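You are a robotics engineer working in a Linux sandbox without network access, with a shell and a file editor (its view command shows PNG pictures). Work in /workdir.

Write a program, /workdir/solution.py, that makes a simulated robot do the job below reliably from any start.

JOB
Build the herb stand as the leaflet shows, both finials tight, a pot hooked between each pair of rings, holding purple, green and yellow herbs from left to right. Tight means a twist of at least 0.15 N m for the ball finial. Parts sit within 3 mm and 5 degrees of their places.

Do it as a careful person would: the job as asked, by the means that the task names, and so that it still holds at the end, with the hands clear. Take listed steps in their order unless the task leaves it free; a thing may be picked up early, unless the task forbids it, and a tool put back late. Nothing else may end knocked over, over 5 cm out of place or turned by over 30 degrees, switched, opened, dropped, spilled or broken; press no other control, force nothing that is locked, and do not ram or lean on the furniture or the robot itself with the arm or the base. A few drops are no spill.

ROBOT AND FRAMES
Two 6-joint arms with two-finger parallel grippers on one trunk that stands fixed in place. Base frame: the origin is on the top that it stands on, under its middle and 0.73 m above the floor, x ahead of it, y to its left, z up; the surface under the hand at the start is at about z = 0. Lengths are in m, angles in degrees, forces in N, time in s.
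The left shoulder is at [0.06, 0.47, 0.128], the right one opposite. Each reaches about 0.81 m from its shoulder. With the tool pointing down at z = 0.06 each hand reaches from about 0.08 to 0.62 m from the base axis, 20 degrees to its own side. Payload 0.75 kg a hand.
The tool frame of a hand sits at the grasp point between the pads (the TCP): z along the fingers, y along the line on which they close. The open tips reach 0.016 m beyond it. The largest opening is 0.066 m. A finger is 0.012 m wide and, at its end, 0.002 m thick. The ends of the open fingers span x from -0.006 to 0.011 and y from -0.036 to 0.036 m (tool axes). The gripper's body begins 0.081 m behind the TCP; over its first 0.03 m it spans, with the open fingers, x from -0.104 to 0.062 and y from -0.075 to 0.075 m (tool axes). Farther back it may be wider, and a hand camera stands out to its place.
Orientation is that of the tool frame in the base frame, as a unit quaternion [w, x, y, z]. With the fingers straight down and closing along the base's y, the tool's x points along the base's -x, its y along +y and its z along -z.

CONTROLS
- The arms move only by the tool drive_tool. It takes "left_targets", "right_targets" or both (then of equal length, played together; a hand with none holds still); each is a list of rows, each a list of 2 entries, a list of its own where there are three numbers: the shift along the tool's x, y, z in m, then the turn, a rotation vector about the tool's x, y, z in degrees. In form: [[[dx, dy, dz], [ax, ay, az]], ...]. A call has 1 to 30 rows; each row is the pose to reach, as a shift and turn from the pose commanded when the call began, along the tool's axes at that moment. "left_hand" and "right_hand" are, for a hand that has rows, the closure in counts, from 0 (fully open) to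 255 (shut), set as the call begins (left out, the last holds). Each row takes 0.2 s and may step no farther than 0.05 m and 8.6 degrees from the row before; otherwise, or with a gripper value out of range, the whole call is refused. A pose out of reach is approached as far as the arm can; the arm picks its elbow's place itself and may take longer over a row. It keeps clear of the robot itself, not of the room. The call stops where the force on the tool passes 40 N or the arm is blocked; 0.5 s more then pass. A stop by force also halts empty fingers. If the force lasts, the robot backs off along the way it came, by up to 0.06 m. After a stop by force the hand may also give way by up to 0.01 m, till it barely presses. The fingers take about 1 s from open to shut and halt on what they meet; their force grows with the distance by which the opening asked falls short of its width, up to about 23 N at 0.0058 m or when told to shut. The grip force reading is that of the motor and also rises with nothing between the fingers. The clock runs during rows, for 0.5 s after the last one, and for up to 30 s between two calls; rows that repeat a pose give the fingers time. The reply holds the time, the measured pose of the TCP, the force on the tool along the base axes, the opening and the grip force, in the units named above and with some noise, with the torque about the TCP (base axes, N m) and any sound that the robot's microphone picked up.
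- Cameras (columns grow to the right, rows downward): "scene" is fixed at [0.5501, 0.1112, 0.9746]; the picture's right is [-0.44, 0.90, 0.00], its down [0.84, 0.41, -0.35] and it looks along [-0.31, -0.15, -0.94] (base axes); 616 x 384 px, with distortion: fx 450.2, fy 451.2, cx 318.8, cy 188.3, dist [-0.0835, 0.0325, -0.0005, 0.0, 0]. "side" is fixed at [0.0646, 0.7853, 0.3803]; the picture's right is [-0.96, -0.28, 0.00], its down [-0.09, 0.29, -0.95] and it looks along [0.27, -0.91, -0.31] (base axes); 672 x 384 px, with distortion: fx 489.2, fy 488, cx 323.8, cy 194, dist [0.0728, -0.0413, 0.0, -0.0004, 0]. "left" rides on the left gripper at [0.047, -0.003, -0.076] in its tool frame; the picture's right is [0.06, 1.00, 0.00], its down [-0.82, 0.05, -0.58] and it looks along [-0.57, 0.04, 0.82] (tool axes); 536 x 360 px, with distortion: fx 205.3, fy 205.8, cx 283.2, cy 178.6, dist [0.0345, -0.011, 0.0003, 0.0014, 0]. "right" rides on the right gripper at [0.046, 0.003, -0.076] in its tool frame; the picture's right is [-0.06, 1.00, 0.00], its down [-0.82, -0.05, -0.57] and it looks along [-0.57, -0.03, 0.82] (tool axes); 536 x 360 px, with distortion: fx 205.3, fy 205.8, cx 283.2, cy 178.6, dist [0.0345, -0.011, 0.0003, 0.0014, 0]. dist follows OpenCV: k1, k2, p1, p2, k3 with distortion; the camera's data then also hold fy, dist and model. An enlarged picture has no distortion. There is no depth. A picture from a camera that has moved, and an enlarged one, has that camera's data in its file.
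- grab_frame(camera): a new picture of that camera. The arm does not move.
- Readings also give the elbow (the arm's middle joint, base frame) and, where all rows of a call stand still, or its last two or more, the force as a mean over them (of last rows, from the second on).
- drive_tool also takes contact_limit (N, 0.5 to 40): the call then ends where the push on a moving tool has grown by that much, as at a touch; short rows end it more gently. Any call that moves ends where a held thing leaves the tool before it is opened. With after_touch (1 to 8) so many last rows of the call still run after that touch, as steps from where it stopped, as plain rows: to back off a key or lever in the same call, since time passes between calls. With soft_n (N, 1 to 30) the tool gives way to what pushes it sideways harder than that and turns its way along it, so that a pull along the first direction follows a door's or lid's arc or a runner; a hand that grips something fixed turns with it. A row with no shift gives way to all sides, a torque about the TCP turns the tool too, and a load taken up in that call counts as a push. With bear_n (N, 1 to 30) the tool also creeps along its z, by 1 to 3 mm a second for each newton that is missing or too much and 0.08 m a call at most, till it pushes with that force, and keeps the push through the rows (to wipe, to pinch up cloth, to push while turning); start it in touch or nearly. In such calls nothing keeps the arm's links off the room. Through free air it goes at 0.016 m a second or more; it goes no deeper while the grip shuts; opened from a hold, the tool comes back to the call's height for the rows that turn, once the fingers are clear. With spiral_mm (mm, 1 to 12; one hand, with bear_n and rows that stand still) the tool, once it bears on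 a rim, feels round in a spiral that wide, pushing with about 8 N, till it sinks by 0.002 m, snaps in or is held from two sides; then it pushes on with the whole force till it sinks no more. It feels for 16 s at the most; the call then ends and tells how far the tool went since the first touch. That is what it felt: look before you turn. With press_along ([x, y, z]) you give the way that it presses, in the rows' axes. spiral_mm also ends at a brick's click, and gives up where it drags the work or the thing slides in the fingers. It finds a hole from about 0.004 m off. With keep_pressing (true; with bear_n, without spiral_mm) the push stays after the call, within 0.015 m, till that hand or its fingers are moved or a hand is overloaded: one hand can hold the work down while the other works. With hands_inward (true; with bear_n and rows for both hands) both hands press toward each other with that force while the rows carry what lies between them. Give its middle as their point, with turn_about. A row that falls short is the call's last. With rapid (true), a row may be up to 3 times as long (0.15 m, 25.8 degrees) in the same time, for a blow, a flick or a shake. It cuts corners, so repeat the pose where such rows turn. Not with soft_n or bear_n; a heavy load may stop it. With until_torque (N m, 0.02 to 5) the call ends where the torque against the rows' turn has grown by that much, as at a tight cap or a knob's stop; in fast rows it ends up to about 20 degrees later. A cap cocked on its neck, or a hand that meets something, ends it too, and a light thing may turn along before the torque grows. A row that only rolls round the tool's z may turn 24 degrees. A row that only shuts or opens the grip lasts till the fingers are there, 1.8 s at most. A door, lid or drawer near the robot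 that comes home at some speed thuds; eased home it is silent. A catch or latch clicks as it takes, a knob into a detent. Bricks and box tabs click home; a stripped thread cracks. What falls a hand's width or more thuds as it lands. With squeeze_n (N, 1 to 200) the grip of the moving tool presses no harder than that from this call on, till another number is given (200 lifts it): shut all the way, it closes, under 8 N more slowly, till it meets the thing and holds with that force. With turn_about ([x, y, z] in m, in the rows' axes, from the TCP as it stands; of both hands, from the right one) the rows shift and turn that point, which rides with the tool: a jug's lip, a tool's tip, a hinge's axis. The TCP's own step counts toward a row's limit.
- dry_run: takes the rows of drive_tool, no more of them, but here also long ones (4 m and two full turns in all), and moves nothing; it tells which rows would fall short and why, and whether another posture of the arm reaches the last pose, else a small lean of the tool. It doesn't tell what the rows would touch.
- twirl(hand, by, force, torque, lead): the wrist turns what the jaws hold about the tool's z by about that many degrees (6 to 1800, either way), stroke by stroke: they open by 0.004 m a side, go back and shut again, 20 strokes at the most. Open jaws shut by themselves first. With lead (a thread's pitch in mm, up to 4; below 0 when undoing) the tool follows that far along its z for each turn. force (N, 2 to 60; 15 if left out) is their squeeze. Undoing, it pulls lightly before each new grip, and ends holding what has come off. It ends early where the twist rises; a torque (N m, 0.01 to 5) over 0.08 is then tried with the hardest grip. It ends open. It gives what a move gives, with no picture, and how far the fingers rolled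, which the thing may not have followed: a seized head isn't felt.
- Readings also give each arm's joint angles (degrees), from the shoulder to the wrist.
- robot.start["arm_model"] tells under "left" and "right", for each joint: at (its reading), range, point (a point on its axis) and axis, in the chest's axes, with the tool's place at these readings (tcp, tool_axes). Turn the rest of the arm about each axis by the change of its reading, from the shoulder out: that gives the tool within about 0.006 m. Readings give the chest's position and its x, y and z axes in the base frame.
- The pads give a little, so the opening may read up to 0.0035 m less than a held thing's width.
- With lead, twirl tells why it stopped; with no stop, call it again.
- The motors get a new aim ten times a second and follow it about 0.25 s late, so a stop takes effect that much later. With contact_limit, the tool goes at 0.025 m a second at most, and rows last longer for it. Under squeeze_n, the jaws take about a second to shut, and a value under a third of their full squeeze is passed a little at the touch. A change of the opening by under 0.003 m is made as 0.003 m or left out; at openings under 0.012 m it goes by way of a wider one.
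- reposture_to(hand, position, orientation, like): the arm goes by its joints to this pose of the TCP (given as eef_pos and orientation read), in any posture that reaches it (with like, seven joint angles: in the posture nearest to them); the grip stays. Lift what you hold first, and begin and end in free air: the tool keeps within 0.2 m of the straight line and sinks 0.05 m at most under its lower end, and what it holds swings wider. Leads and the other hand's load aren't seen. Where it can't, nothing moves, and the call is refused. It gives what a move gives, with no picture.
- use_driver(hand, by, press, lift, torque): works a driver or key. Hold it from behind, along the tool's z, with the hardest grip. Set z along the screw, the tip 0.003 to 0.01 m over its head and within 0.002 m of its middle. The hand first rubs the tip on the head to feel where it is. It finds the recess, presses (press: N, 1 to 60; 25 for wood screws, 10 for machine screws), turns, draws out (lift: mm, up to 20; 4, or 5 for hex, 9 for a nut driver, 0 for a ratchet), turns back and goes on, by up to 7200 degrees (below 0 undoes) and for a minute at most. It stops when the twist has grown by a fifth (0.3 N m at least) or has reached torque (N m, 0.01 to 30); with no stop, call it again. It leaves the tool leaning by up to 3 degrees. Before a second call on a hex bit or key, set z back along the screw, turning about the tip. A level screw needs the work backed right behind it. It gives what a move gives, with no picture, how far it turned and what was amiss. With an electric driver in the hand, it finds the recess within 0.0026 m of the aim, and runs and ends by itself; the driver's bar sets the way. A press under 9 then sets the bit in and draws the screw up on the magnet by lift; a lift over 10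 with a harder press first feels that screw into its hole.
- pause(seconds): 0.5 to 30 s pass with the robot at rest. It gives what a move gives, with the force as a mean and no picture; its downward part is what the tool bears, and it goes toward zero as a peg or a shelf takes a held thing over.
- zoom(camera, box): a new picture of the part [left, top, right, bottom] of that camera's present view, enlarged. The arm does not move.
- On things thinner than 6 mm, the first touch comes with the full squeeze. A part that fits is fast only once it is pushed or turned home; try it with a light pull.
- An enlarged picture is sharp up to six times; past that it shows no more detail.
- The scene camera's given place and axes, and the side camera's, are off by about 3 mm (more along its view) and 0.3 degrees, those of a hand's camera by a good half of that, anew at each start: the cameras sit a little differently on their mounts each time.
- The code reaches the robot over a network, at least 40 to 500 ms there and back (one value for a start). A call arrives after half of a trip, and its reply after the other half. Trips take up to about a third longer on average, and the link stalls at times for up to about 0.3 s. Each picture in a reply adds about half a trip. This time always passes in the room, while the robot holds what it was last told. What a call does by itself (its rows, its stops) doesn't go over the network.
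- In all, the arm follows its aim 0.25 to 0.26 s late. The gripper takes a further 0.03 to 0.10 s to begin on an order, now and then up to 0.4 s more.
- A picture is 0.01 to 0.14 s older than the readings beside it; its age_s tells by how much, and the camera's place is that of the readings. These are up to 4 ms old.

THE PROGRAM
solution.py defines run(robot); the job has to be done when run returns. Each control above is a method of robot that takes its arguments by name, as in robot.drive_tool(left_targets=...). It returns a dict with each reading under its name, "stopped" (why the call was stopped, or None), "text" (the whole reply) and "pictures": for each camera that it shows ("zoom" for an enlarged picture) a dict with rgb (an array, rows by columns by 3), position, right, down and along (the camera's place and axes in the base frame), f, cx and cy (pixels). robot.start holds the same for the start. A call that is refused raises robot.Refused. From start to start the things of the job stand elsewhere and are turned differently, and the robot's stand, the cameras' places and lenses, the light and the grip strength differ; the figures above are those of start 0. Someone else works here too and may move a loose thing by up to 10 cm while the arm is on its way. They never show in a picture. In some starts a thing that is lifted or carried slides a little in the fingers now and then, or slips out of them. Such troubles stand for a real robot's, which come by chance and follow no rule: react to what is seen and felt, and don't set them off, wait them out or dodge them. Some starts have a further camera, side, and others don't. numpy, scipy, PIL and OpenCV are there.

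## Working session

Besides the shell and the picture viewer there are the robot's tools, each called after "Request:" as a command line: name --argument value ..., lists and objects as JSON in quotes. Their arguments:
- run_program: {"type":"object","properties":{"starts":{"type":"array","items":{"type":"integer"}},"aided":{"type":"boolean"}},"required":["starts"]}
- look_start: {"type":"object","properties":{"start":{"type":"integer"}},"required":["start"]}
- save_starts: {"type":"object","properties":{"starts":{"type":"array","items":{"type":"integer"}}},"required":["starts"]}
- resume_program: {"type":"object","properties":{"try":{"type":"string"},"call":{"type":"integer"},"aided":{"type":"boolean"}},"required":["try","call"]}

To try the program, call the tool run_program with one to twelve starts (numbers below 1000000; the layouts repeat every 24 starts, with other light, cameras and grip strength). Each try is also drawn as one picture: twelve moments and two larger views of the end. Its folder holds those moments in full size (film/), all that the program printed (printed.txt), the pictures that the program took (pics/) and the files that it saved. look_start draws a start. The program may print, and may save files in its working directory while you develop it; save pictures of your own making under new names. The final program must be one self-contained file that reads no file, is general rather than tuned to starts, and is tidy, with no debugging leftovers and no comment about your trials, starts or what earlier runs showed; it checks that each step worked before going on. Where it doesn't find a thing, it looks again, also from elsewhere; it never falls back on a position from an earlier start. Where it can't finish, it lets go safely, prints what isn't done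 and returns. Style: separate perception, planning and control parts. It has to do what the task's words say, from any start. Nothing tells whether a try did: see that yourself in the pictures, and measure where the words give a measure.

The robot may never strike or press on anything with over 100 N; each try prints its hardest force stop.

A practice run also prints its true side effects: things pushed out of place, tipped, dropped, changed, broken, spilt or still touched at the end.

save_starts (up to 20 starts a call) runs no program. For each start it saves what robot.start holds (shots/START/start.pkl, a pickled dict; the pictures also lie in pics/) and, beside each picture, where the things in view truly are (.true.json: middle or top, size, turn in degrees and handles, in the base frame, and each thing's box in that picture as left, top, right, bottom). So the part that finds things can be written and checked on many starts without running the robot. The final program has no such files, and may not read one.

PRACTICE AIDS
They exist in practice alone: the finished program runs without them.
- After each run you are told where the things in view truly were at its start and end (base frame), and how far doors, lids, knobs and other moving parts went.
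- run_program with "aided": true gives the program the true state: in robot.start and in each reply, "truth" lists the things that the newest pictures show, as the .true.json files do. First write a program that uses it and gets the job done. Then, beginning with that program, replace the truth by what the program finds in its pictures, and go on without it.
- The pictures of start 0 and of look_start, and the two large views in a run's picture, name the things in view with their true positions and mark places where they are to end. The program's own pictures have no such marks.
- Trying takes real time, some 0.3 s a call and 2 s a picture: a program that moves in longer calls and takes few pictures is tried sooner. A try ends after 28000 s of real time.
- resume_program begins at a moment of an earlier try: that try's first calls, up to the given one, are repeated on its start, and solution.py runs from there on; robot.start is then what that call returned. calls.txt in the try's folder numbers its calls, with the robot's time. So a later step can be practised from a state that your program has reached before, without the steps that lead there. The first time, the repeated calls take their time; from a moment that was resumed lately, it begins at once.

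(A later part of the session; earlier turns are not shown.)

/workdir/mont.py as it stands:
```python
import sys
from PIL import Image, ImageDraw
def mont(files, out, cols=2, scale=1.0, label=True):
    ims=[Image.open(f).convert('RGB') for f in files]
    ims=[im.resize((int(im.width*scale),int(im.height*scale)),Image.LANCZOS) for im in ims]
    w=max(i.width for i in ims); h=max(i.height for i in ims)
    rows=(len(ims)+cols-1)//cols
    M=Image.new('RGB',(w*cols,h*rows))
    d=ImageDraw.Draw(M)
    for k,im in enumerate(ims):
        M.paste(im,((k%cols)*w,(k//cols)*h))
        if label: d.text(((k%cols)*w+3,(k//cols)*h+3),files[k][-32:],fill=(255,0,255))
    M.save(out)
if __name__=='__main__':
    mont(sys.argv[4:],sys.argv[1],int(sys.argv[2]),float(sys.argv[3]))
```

```bash
cd /workdir; python3 - <<'E'
import pickle, json, numpy as np
from PIL import Image
for s in list(range(12))+[24,25,26,27]:
    d=pickle.load(open(f'shots/{s}/start.pkl','rb'))
    T={}
    for c in d['pictures']:
        for t in json.load(open(f'shots/{s}/pics/000_{c}.true.json'))['things']:
            T[(t['name'],tuple(t['centre']))]=t
    foot=[t for t in T.values() if t['name']=='herb stand foot'][0]
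    c0=np.array(foot['centre'])
    p=d['pictures']['scene']
    print('==',s,'foot',c0,foot['yaw'],'cam',np.round(p['position'],2),round(p['f']),'L',d['left_eef_pos'],'R',d['right_eef_pos'], len(d['pictures']))
    out=[]
    for k in sorted(T):
        t=T[k]; r=np.round((np.array(t['centre'])-c0)[:2]*1000).astype(int)
        out.append(f"{t['name'].split()[0][:3]}{t['name'].split()[-1][:4]}({r[0]},{r[1]},{t['yaw']:.0f}{',T%d'%t['tilt'] if t['tilt'] else ''})")
    print('   ',' '.join(out))
    Image.fromarray(d['pictures']['scene']['rgb']).save(f'v/sc{s}.png')
E
python3 mont.py v/m.png 3 1 v/sc{1,2,3,4,5,6,7,8,9,10,11,24}.png
```

```text
== 0 foot [0.31  0.017 0.032] -90.0 cam [0.55 0.11 0.97] 450 L [0.3235, 0.1398, 0.2237] R [0.3185, -0.151, 0.2242] 4
    balfini(0,-225,-90) balfini(6,240,81,T87) grebunc(-81,-355,-76) hanpot(-94,225,-90) hanpot(-49,320,-90) hanpot(60,304,-69) herfoot(0,0,-90) lealeaf(280,-34,-90) namplat(115,0,-90) purbunc(-168,-259,77) rourail(-154,0,-90,T11) squpost(80,-225,-90) squpost(80,225,-90) squrail(-96,0,-90) whiboar(-20,0,-90) yelbunc(93,-304,-136)
== 1 foot [ 0.26  -0.033  0.032] -90.0 cam [-0.09 -0.06  1.  ] 490 L [0.2758, 0.0838, 0.273] R [0.362, -0.2076, 0.2245] 4
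    balfini(0,-225,-90) balfini(0,225,-90) grebunc(-163,-264,-82) hanpot(-94,225,-90) hanpot(-49,320,-90) hanpot(56,314,31) herfoot(0,0,-90) lealeaf(261,90,-89) namplat(115,0,-90) purbunc(-66,-343,-176) rourail(-154,0,-90,T11) squpost(80,-225,-90) squpost(80,225,-90) squrail(-106,-27,88) whiboar(-20,0,-90) yelbunc(74,-349,61)
== 2 foot [ 0.36  -0.033  0.032] -90.0 cam [0.13 0.19 1.01] 452 L [0.3394, 0.0948, 0.2233] R [0.3192, -0.1495, 0.2241] 4
    balfini(0,-225,-90) balfini(20,236,5,T87) grebunc(-133,-352,-140) hanpot(-94,225,-90) hanpot(-41,323,-132) hanpot(72,331,-104) herfoot(0,0,-90) lealeaf(271,41,-92) namplat(115,0,-90) purbunc(92,-306,145) rourail(-154,0,-90,T11) squpost(80,-225,-90) squpost(80,225,-90) squrail(-96,0,-90) whiboar(-20,0,-90) yelbunc(-100,-239,80)
== 3 foot [ 0.31  -0.033  0.032] -90.0 cam [0.51 0.35 1.32] 490 L [0.3431, 0.0789, 0.2229] R [0.3051, -0.1783, 0.2566] 4
    balfini(-12,-242,-80,T87) balfini(0,225,-90) grebunc(-173,-248,159) hanpot(-94,225,-90) hanpot(-49,320,-90) hanpot(66,320,-90) herfoot(0,0,-90) lealeaf(266,-12,-93) namplat(115,0,-90) purbunc(-165,-321,-89) rourail(-154,0,-90,T11) squpost(80,-225,-90) squpost(80,225,-90) squrail(-96,0,-90) whiboar(-20,0,-90) yelbunc(120,-324,-52)
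== 4 foot [0.31  0.017 0.032] -90.0 cam [0.43 0.39 1.32] 486 L [0.3177, 0.153, 0.2237] R [0.3373, -0.1012, 0.2232] 4
    balfini(-8,-224,151,T87) balfini(0,225,-90) grebunc(19,-354,9) hanpot(-94,225,-90) hanpot(-62,331,-147) hanpot(66,320,-90) herfoot(0,0,-90) lealeaf(262,-45,-93) namplat(115,0,-90) purbunc(-73,-297,2) rourail(-154,0,-90,T11) squpost(80,-225,-90) squpost(80,225,-90) squrail(-96,0,-90) whiboar(-20,0,-90) yelbunc(87,-320,-90)
== 5 foot [0.31  0.017 0.032] -90.0 cam [0.56 0.3  1.32] 490 L [0.317, 0.155, 0.2238] R [0.3244, -0.1391, 0.267] 4
    balfini(0,-225,-90) balfini(0,225,-90) grebunc(-142,-355,-108) hanpot(-94,225,-90) hanpot(-49,320,-90) hanpot(66,320,-90) herfoot(0,0,-90) lealeaf(261,14,-88) namplat(115,0,-90) purbunc(-5,-339,-173) rourail(-154,0,-90,T11) squpost(80,-225,-90) squpost(80,225,-90) squrail(-96,0,-90) whiboar(-20,0,-90) yelbunc(111,-331,-49)
== 6 foot [ 0.26  -0.033  0.032] -90.0 cam [-0.05 -0.18  1.05] 351 L [0.3335, 0.1143, 0.2236] R [0.2924, -0.1985, 0.301] 4
    balfini(0,-225,-90) balfini(0,225,-90) grebunc(-57,-235,120) hanpot(-94,225,-90) hanpot(-49,320,-90) hanpot(66,320,-90) herfoot(0,0,-90) lealeaf(264,53,-93) namplat(115,0,-90) purbunc(234,-308,82,T88) rourail(-154,0,-90,T11) squpost(80,-225,-90) squpost(80,225,-90) squrail(-96,0,-90) whiboar(-20,0,-90) yelbunc(-39,-454,-179,T88)
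== 7 foot [0.31  0.017 0.032] -90.0 cam [-0.12 -0.09  1.  ] 406 L [0.3079, 0.1729, 0.2484] R [0.3173, -0.1546, 0.2611] 4
    balfini(0,-225,-90) balfini(0,225,-90) grebunc(-275,-289,-85,T88) hanpot(-94,225,-90) hanpot(-49,320,-90) hanpot(64,301,25) herfoot(0,0,-90) lealeaf(253,-35,-91) namplat(115,0,-90) purbunc(128,-300,9) rourail(-154,0,-90,T11) squpost(80,-225,-90) squpost(80,225,-90) squrail(-96,0,-90) whiboar(-20,0,-90) yelbunc(-104,-304,-158)
== 8 foot [0.36  0.017 0.032] -90.0 cam [ 0.63 -0.05  1.44] 490 L [0.3331, 0.1143, 0.2233] R [0.3372, -0.1031, 0.2231] 4
    balfini(0,-225,-90) balfini(0,225,-90) grebunc(-80,-331,-170) hanpot(-94,225,-90) hanpot(-62,309,88) hanpot(66,320,-90) herfoot(0,0,-90) lealeaf(263,-83,-93) namplat(115,0,-90) purbunc(114,-304,179) rourail(-154,0,-90,T11) squpost(80,-225,-90) squpost(80,225,-90) squrail(-96,0,-90) whiboar(-20,0,-90) yelbunc(102,-442,-175,T88)
== 9 foot [0.26  0.017 0.032] -90.0 cam [-0.01 -0.02  1.02] 489 L [0.3251, 0.1365, 0.2236] R [0.3219, -0.1441, 0.2451] 4
    balfini(-7,-237,12,T87) balfini(0,225,-90) grebunc(-151,-262,45) hanpot(-94,225,-90) hanpot(-49,320,-90) hanpot(44,320,-172) herfoot(0,0,-90) lealeaf(252,12,-89) namplat(115,0,-90) purbunc(-138,-357,59) rourail(-154,0,-90,T11) squpost(80,-225,-90) squpost(80,225,-90) squrail(-96,0,-90) whiboar(-20,0,-90) yelbunc(8,-358,-126)
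== 10 foot [0.31  0.017 0.032] -90.0 cam [-0.08 -0.14  1.04] 334 L [0.3294, 0.1257, 0.2238] R [0.2624, -0.1191, 0.2804] 4
    balfini(0,-225,-90) balfini(0,225,-90) grebunc(130,-311,-128) hanpot(-94,225,-90) hanpot(-33,331,-178) hanpot(66,320,-90) herfoot(0,0,-90) lealeaf(255,-47,-90) namplat(115,0,-90) purbunc(-126,-248,-101) rourail(-154,0,-90,T11) squpost(80,-225,-90) squpost(80,225,-90) squrail(-96,0,-90) whiboar(-20,0,-90) yelbunc(-144,-332,138)
== 11 foot [0.26  0.017 0.032] -90.0 cam [ 0.38 -0.3   1.42] 437 L [0.3699, 0.1925, 0.2236] R [0.3299, -0.1236, 0.2475] 4
    balfini(0,-225,-90) balfini(13,233,113,T87) grebunc(-144,-277,71) hanpot(-94,225,-90) hanpot(-49,320,-90) hanpot(66,320,-90) herfoot(0,0,-90) lealeaf(278,57,-90) namplat(115,0,-90) purbunc(-6,-447,-159,T88) rourail(-154,0,-90,T11) squpost(80,-225,-90) squpost(80,225,-90) squrail(-96,0,-90) whiboar(-20,0,-90) yelbunc(22,-301,50)
== 24 foot [0.31  0.017 0.032] -90.0 cam [-0.06  0.01  0.96] 490 L [0.365, 0.2026, 0.2236] R [0.3414, -0.089, 0.2508] 4
    balfini(0,-225,-90) balfini(6,240,81,T87) grebunc(-81,-355,-76) hanpot(-94,225,-90) hanpot(-49,320,-90) hanpot(60,304,-69) herfoot(0,0,-90) lealeaf(280,-34,-90) namplat(115,0,-90) purbunc(-168,-259,77) rourail(-154,0,-90,T11) squpost(80,-225,-90) squpost(80,225,-90) squrail(-96,0,-90) whiboar(-20,0,-90) yelbunc(93,-304,-136)
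== 25 foot [ 0.26  -0.033  0.032] -90.0 cam [ 0.01 -0.05  1.03] 490 L [0.3467, 0.0639, 0.2223] R [0.321, -0.1467, 0.2481] 4
    balfini(0,-225,-90) balfini(0,225,-90) grebunc(-163,-264,-82) hanpot(-94,225,-90) hanpot(-49,320,-90) hanpot(56,314,31) herfoot(0,0,-90) lealeaf(261,90,-89) namplat(115,0,-90) purbunc(-66,-343,-176) rourail(-154,0,-90,T11) squpost(80,-225,-90) squpost(80,225,-90) squrail(-106,-27,88) whiboar(-20,0,-90) yelbunc(74,-349,61)
== 26 foot [ 0.36  -0.033  0.032] -90.0 cam [ 0.36 -0.35  1.36] 455 L [0.3274, 0.1307, 0.2239] R [0.3068, -0.1741, 0.2454] 4
    balfini(0,-225,-90) balfini(20,236,5,T87) grebunc(-133,-352,-140) hanpot(-94,225,-90) hanpot(-41,323,-132) hanpot(72,332,-104) herfoot(0,0,-90) lealeaf(271,41,-92) namplat(115,0,-90) purbunc(92,-306,145) rourail(-154,0,-90,T11) squpost(80,-225,-90) squpost(80,225,-90) squrail(-96,0,-90) whiboar(-20,0,-90) yelbunc(-100,-239,80)
== 27 foot [ 0.31  -0.033  0.032] -90.0 cam [-0.12 -0.28  1.31] 490 L [0.3265, 0.1327, 0.2239] R [0.3145, -0.1608, 0.2607] 4
    balfini(-12,-242,-80,T87) balfini(0,225,-90) grebunc(-173,-248,159) hanpot(-94,225,-90) hanpot(-49,320,-90) hanpot(66,320,-90) herfoot(0,0,-90) lealeaf(266,-12,-93) namplat(115,0,-90) purbunc(-165,-321,-89) rourail(-154,0,-90,T11) squpost(80,-225,-90) squpost(80,225,-90) squrail(-96,0,-90) whiboar(-20,0,-90) yelbunc(120,-324,-52)
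```

View /workdir/v/m.png

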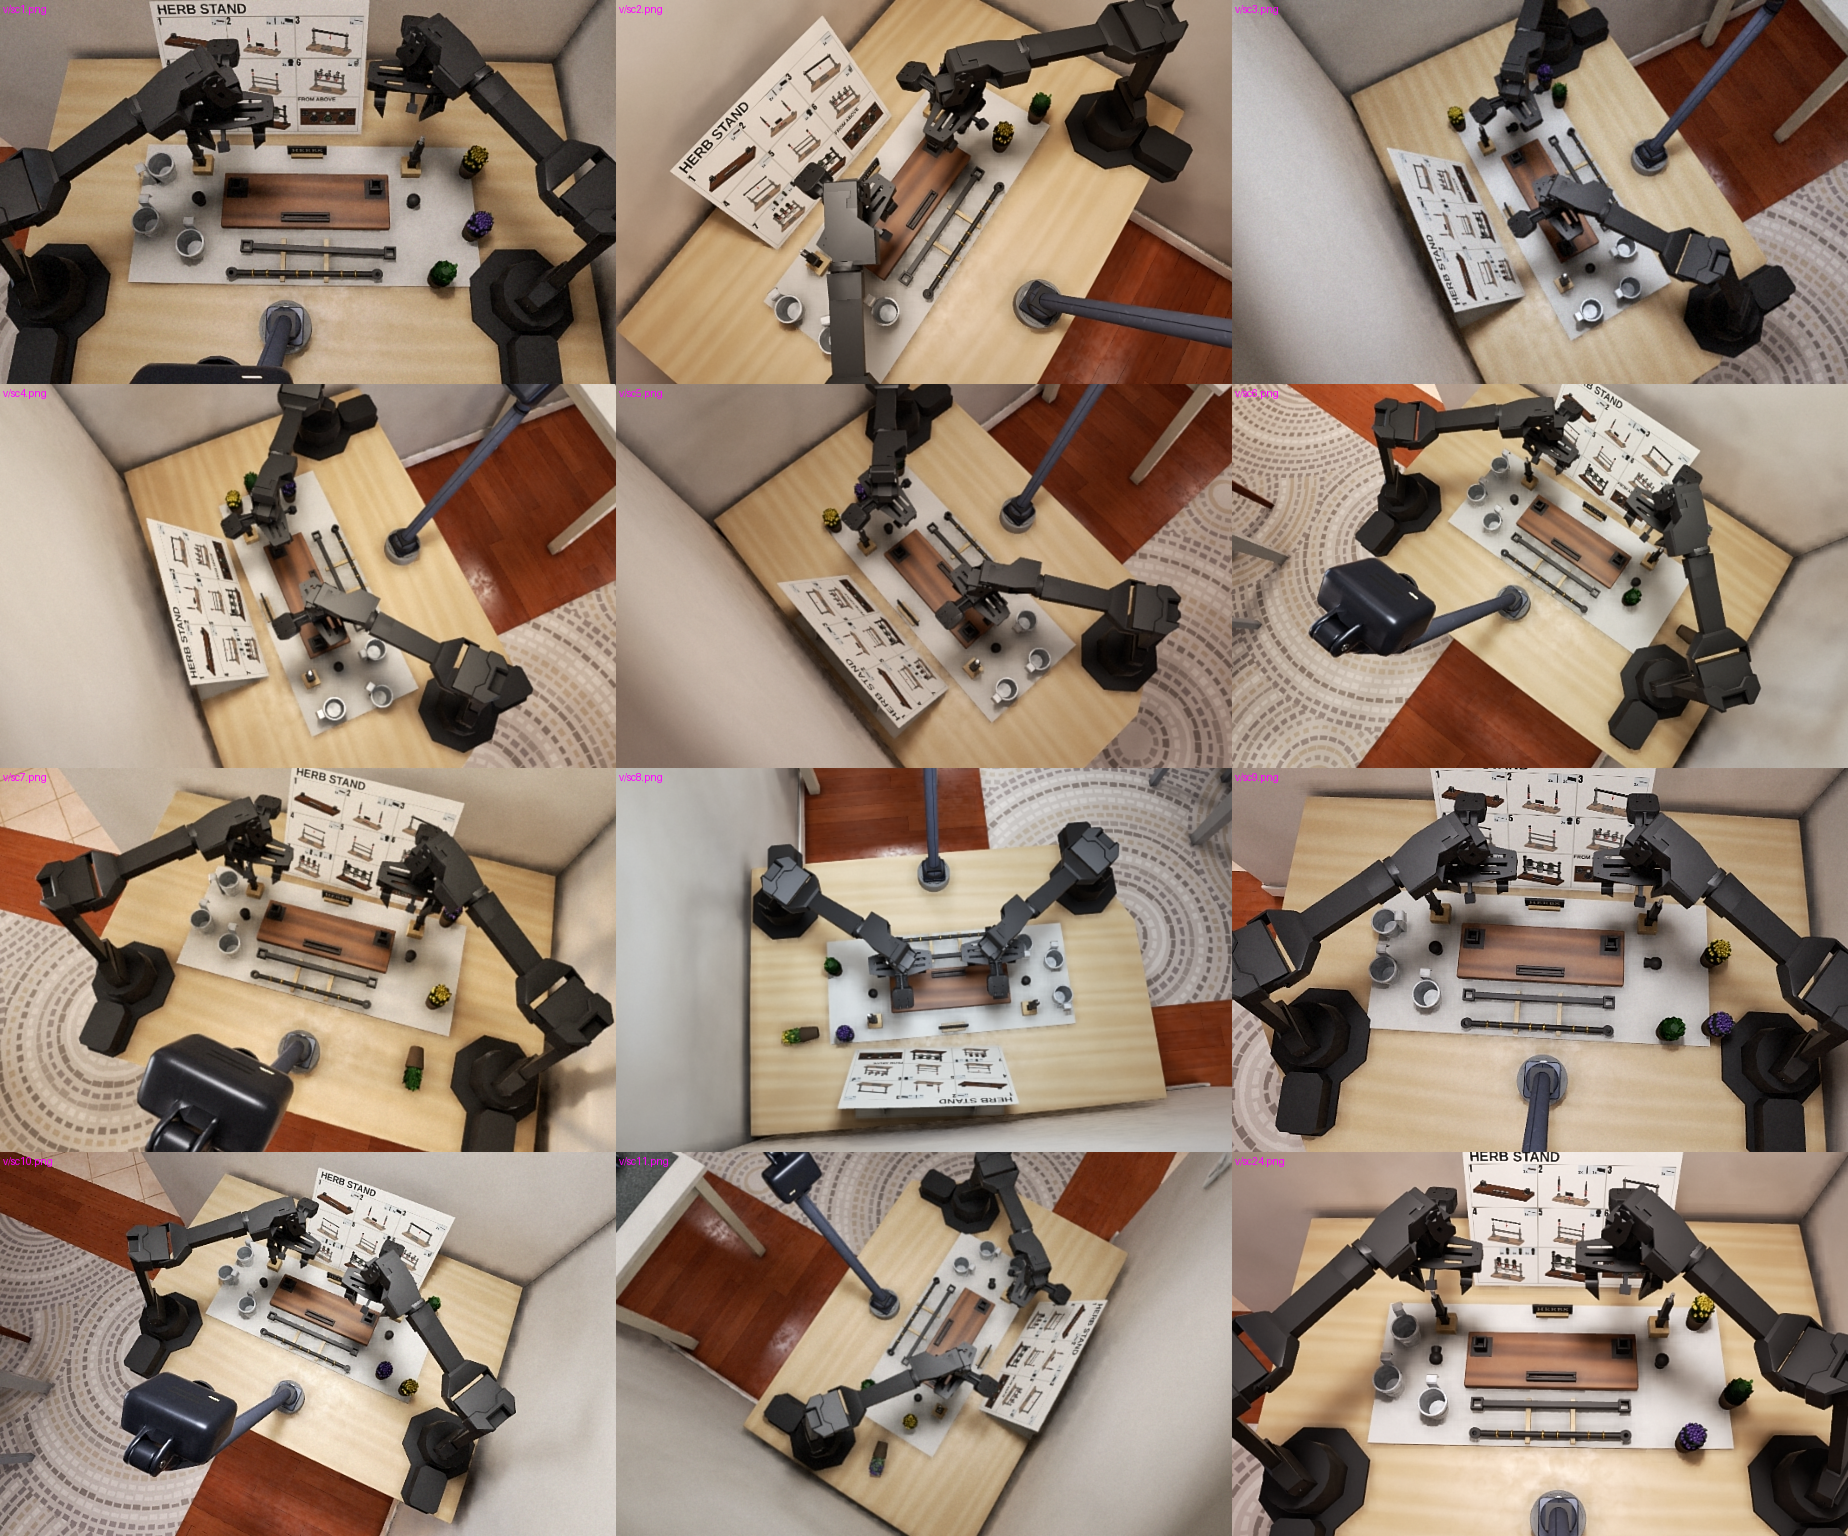

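```bash
cd /workdir; cat > solution.py <<'E'
import numpy as np, time
from PIL import Image
def run(robot):
    rows=lambda d,n:[[[d[0]*(i+1)/n,d[1]*(i+1)/n,d[2]*(i+1)/n],[0,0,0]] for i in range(n)]
    r=robot.drive_tool(left_targets=rows((0,0.2,-0.03),8), right_targets=rows((0,-0.2,-0.03),8))
    print(r['text']); print(r.keys(), r['pictures'].keys())
    r=robot.grab_frame(camera='scene')
    print(r['text']); print(r.keys(), r['pictures'].keys())
    for box in [[230,0,330,62],[310,0,410,62],[370,0,470,62],[230,45,330,107],[310,45,410,107],[370,45,470,107],[230,85,330,147],[310,85,410,147],[370,85,470,147]]:
        robot.zoom(camera='scene', box=box)
E
```

```text
(no output)
```

Request:
run_program --starts '[24]'

```text
start 24: the program ran to its end; ended at 7 s after 11 calls; force stops 0; side effects: none; picture: runs/004_start24/film.png
truly, at the start (base frame, m): name plate middle [0.425, 0.017, 0.026], turned -90.0 degrees; square post middle [0.39, -0.208, 0.086], turned -90.0 degrees; square rail middle [0.214, 0.017, 0.026], turned -90.0 degrees; hanging pot middle [0.37, 0.321, 0.049], turned -69.0 degrees; round rail middle [0.156, 0.017, 0.024], turned -90.0 degrees; purple lavender bunch middle [0.142, -0.242, 0.06], turned 77.0 degrees; yellow camomile bunch middle [0.403, -0.287, 0.06], turned -136.0 degrees; hanging pot middle [0.261, 0.337, 0.049], turned -90.0 degrees; green basil bunch middle [0.229, -0.338, 0.06], turned -76.0 degrees; square post middle [0.39, 0.242, 0.086], turned -90.0 degrees; hanging pot middle [0.216, 0.242, 0.049], turned -90.0 degrees; ball finial middle [0.316, 0.257, 0.021], turned 81.0 degrees; ball finial middle [0.31, -0.208, 0.027], turned -90.0 degrees; herb stand foot middle [0.31, 0.017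, 0.032], turned -90.0 degrees; white work board middle [0.29, 0.017, 0.017], turned -90.0 degrees; leaflet middle [0.59, -0.017, 0.133], turned -90.0 degrees
truly, at the end (base frame, m): name plate middle [0.425, 0.017, 0.026], turned -90.0 degrees; square post middle [0.39, -0.208, 0.086], turned -90.0 degrees; square rail middle [0.214, 0.017, 0.026], turned -90.0 degrees; hanging pot middle [0.37, 0.321, 0.049], turned -69.0 degrees; round rail middle [0.156, 0.017, 0.024], turned -90.0 degrees; purple lavender bunch middle [0.142, -0.242, 0.06], turned 77.0 degrees; yellow camomile bunch middle [0.403, -0.287, 0.06], turned -136.0 degrees; hanging pot middle [0.261, 0.337, 0.049], turned -90.0 degrees; green basil bunch middle [0.229, -0.338, 0.06], turned -76.0 degrees; square post middle [0.39, 0.242, 0.086], turned -90.0 degrees; hanging pot middle [0.216, 0.242, 0.049], turned -90.0 degrees; ball finial middle [0.316, 0.257, 0.021], turned 81.0 degrees; ball finial middle [0.31, -0.208, 0.027], turned -90.0 degrees; herb stand foot middle [0.31, 0.017, 0.032], turned -90.0 degrees; leaflet middle [0.59, -0.017, 0.133], turned -90.0 degrees; white work board middle [0.29, 0.017, 0.017], turned -90.0 degrees
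t: 2.3
left_eef_pos: [0.3677, 0.4015, 0.255]
left_orientation: [-0.005, 0.001, 1.0, 0.003]
left_ft_force: [5.8, -0.9, 2.3]
left_torque: [-0.05, -0.12, 0.03]
left_finger_gap: 0.0661
left_finger_force: 0.1
left_joint angles: [12.7, -7.7, 0.0, 93.7, -0.2, 94.8, 12.5]
left_elbow: [0.0781, 0.4661, 0.433]
right_eef_pos: [0.3443, -0.287, 0.2809]
right_orientation: [-0.009, -0.002, 1.0, -0.004]
right_ft_force: [3.4, 3.3, 2.8]
right_torque: [-0.01, -0.08, -0.03]
right_finger_gap: 0.0661
right_finger_force: 0.0
right_joint angles: [32.7, -2.5, 0.0, 82.9, 0.2, 100.8, 32.4]
right_elbow: [0.0989, -0.445, 0.4301]
left joints allow a turn about the tool's z of: [180.0, -160.0]
right joints allow a turn about the tool's z of: [140.0, -200.0]
chest position: [0.0002, -0.0001, 0.128]
chest axes: [[1.0, 0.0, 0.0], [0.0, 1.0, 0.0], [0.0, 0.0, 1.0]]
dict_keys(['stopped', 'text', 't', 'left_eef_pos', 'left_orientation', 'left_ft_force', 'left_torque', 'left_finger_gap', 'left_finger_force', 'left_joint angles', 'left_elbow', 'right_eef_pos', 'right_orientation', 'right_ft_force', 'right_torque', 'right_finger_gap', 'right_finger_force', 'right_joint angles', 'right_elbow', "left joints allow a turn about the tool's z of", "right joints allow a turn about the tool's z of", 'chest position', 'chest axes', 'pictures']) dict_keys([])
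taken
dict_keys(['stopped', 'text', 'taken', 'pictures']) dict_keys(['scene'])
```

```bash
cd /workdir; ls runs/004_start24/pics; cat runs/004_start24/calls.txt; python3 mont.py v/m.png 3 1 runs/004_start24/pics/*_zoom.png
```

```text
000_left.json
000_left.png
000_right.json
000_right.png
000_scene.json
000_scene.png
000_side.json
000_side.png
002_scene.json
002_scene.png
003_zoom.json
003_zoom.png
004_zoom.json
004_zoom.png
005_zoom.json
005_zoom.png
006_zoom.json
006_zoom.png
007_zoom.json
007_zoom.png
008_zoom.json
008_zoom.png
009_zoom.json
009_zoom.png
010_zoom.json
010_zoom.png
011_zoom.json
011_zoom.png
1 2.3 s drive_tool
2 2.6 s grab_frame
3 3.1 s zoom
4 3.6 s zoom
5 4.0 s zoom
6 4.5 s zoom
7 5.0 s zoom
8 5.5 s zoom
9 6.0 s zoom
10 6.5 s zoom
11 7.1 s zoom
```

View /workdir/v/m.png

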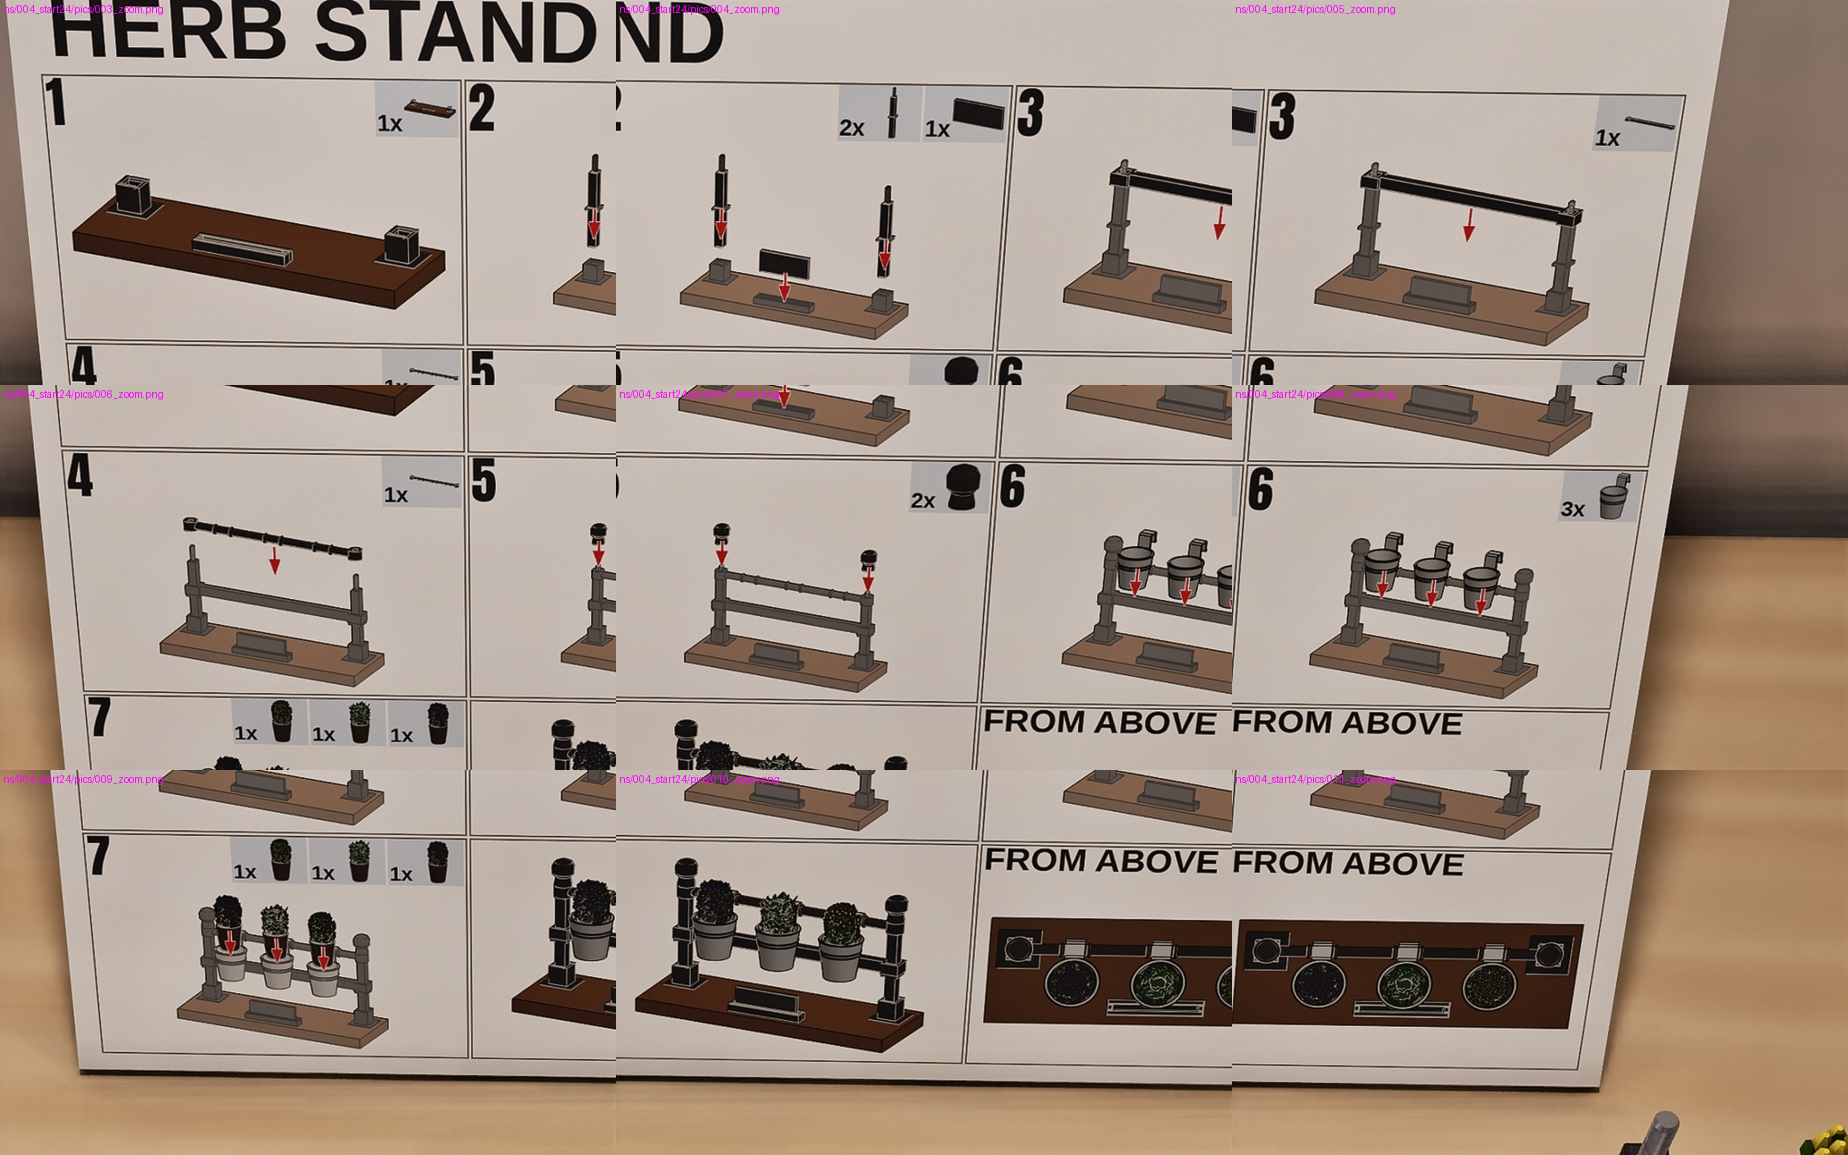

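```bash
mkdir -p /workdir/dev; cd /workdir
cat > dev/lib0.py <<'E'
import numpy as np, pickle, time, os
from scipy.spatial.transform import Rotation as Rot
def qmat(q): return Rot.from_quat([q[1],q[2],q[3],q[0]]).as_matrix()
def pose(R,p):
    T=np.eye(4); T[:3,:3]=R; T[:3,3]=p; return T
DOWN=np.diag([-1.,1,-1])
def ori(yaw=0,pitch=0,roll=0):
    return Rot.from_euler('ZYX',[yaw,pitch,roll],degrees=True).as_matrix()@DOWN
class Bot:
    def __init__(s,robot):
        s.r=robot; s.last=robot.start; s.log=[]; s.n=0
        s.cmd={h:s.read(h) for h in('left','right')}
    def read(s,h): return pose(qmat(s.last[h+'_orientation']),s.last[h+'_eef_pos'])
    def rows(s,h,T,n):
        D=np.linalg.inv(s.cmd[h])@T
        rv=Rot.from_matrix(D[:3,:3]).as_rotvec(degrees=True)
        return [[list(map(float,D[:3,3]*(i+1)/n)),list(map(float,rv*(i+1)/n))] for i in range(n)]
    def go(s,step=0.03,hold=0,**kw):
        T={h:kw.pop(h) for h in('left','right') if h in kw}
        n=1
        for h in T:
            D=np.linalg.inv(s.cmd[h])@T[h]
            n=max(n,int(np.ceil(np.linalg.norm(D[:3,3])/step)),int(np.ceil(np.degrees(Rot.from_matrix(D[:3,:3]).magnitude())/8)))
        for h in T:
            rows=s.rows(h,T[h],n); kw[h+'_targets']=rows+[rows[-1]]*hold
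        s.last=s.r.drive_tool(**kw); s.n+=1
        for h in T: s.cmd[h]=T[h].copy()
        if s.last['stopped']: print('STOP',s.last['stopped'])
        s.log.append(dict(kind='move',n=s.n,cmd={h:s.cmd[h].copy() for h in s.cmd},rep={k:v for k,v in s.last.items() if k!='pictures'}))
        return s.last
    def shot(s,cam,box=None,tag=''):
        r=s.r.zoom(camera=cam,box=[float(b) for b in box]) if box is not None else s.r.grab_frame(camera=cam); s.n+=1
        p=r['pictures']['zoom' if box is not None else cam]
        s.log.append(dict(kind='pic',n=s.n,cam=cam,tag=tag,pic=p,truth=r.get('truth'),cmd={h:s.cmd[h].copy() for h in s.cmd},rep={k:v for k,v in s.last.items() if k!='pictures'}))
        return p
    def zoom_at(s,cam,P,z=6,ref=None,tag=''):
        p=ref or s.r.start['pictures'][cam]
        d=np.array(P)-p['position']; x=d@p['right']/(d@p['along']); y=d@p['down']/(d@p['along'])
        k=p.get('dist',[0]*5); r2=x*x+y*y; g=1+k[0]*r2+k[1]*r2*r2
        u=p['cx']+p['f']*x*g; v=p['cy']+p['f']*y*g
        H,W=p['rgb'].shape[:2]; w=W/z/2; h=H/z/2
        u=np.clip(u,w,W-w); v=np.clip(v,h,H-h)
        return s.shot(cam,[u-w,v-h,u+w,v+h],tag)
    def save(s):
        pickle.dump(dict(start=s.r.start,log=s.log),open('log.pkl','wb'))
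E
cat dev/lib0.py > solution.py; cat >> solution.py <<'E'
def run(robot):
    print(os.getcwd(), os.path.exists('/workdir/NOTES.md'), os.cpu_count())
    t0=time.time()
    b=Bot(robot)
    b.go(left=pose(ori(),[0.36,0.45,0.3]),right=pose(ori(),[0.36,-0.45,0.3]))
    print(time.time()-t0)
    b.shot('scene'); b.shot('side')
    for cam in('scene','side'):
        for P in [[.335,.162,.04],[.39,.242,.05],[.39,.242,.13],[.185,.162,.02],[.185,-.128,.02],[.316,.257,.02],[.31,-.208,.03],[.216,.242,.05],[.425,.017,.03],[.275,.017,.04],[.403,-.287,.06],[.17,.017,.02]]:
            b.zoom_at(cam,P)
    print(time.time()-t0)
    b.save()
E
```

```text
(no output)
```

Request:
run_program --starts '[24]' --aided true

```text
start 24: the program ran to its end; ended at 16 s after 27 calls; force stops 0; side effects: none; picture: runs/005_start24/film.png
truly, at the start (base frame, m): name plate middle [0.425, 0.017, 0.026], turned -90.0 degrees; square post middle [0.39, -0.208, 0.086], turned -90.0 degrees; square rail middle [0.214, 0.017, 0.026], turned -90.0 degrees; hanging pot middle [0.37, 0.321, 0.049], turned -69.0 degrees; round rail middle [0.156, 0.017, 0.024], turned -90.0 degrees; purple lavender bunch middle [0.142, -0.242, 0.06], turned 77.0 degrees; yellow camomile bunch middle [0.403, -0.287, 0.06], turned -136.0 degrees; hanging pot middle [0.261, 0.337, 0.049], turned -90.0 degrees; green basil bunch middle [0.229, -0.338, 0.06], turned -76.0 degrees; square post middle [0.39, 0.242, 0.086], turned -90.0 degrees; hanging pot middle [0.216, 0.242, 0.049], turned -90.0 degrees; ball finial middle [0.316, 0.257, 0.021], turned 81.0 degrees; ball finial middle [0.31, -0.208, 0.027], turned -90.0 degrees; herb stand foot middle [0.31, 0.017, 0.032],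 turned -90.0 degrees; white work board middle [0.29, 0.017, 0.017], turned -90.0 degrees; leaflet middle [0.59, -0.017, 0.133], turned -90.0 degrees
truly, at the end (base frame, m): name plate middle [0.425, 0.017, 0.026], turned -90.0 degrees; square post middle [0.39, -0.208, 0.086], turned -90.0 degrees; square rail middle [0.214, 0.017, 0.026], turned -90.0 degrees; hanging pot middle [0.37, 0.321, 0.049], turned -69.0 degrees; round rail middle [0.156, 0.017, 0.024], turned -90.0 degrees; purple lavender bunch middle [0.142, -0.242, 0.06], turned 77.0 degrees; yellow camomile bunch middle [0.403, -0.287, 0.06], turned -136.0 degrees; hanging pot middle [0.261, 0.337, 0.049], turned -90.0 degrees; green basil bunch middle [0.229, -0.338, 0.06], turned -76.0 degrees; square post middle [0.39, 0.242, 0.086], turned -90.0 degrees; hanging pot middle [0.216, 0.242, 0.049], turned -90.0 degrees; ball finial middle [0.316, 0.257, 0.021], turned 81.0 degrees; ball finial middle [0.31, -0.208, 0.027], turned -90.0 degrees
/workdir/runs/005_start24 True 2
1.7502796649932861
25.07560443878174
```

```bash
cd /workdir; R=runs/005_start24/pics; python3 mont.py v/m.png 3 1 $R/00[4-9]_zoom.png $R/01[0-5]_zoom.png;  python3 mont.py v/m2.png 3 1 $R/01[6-9]_zoom.png $R/02*_zoom.png
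```

```text
(no output)
```

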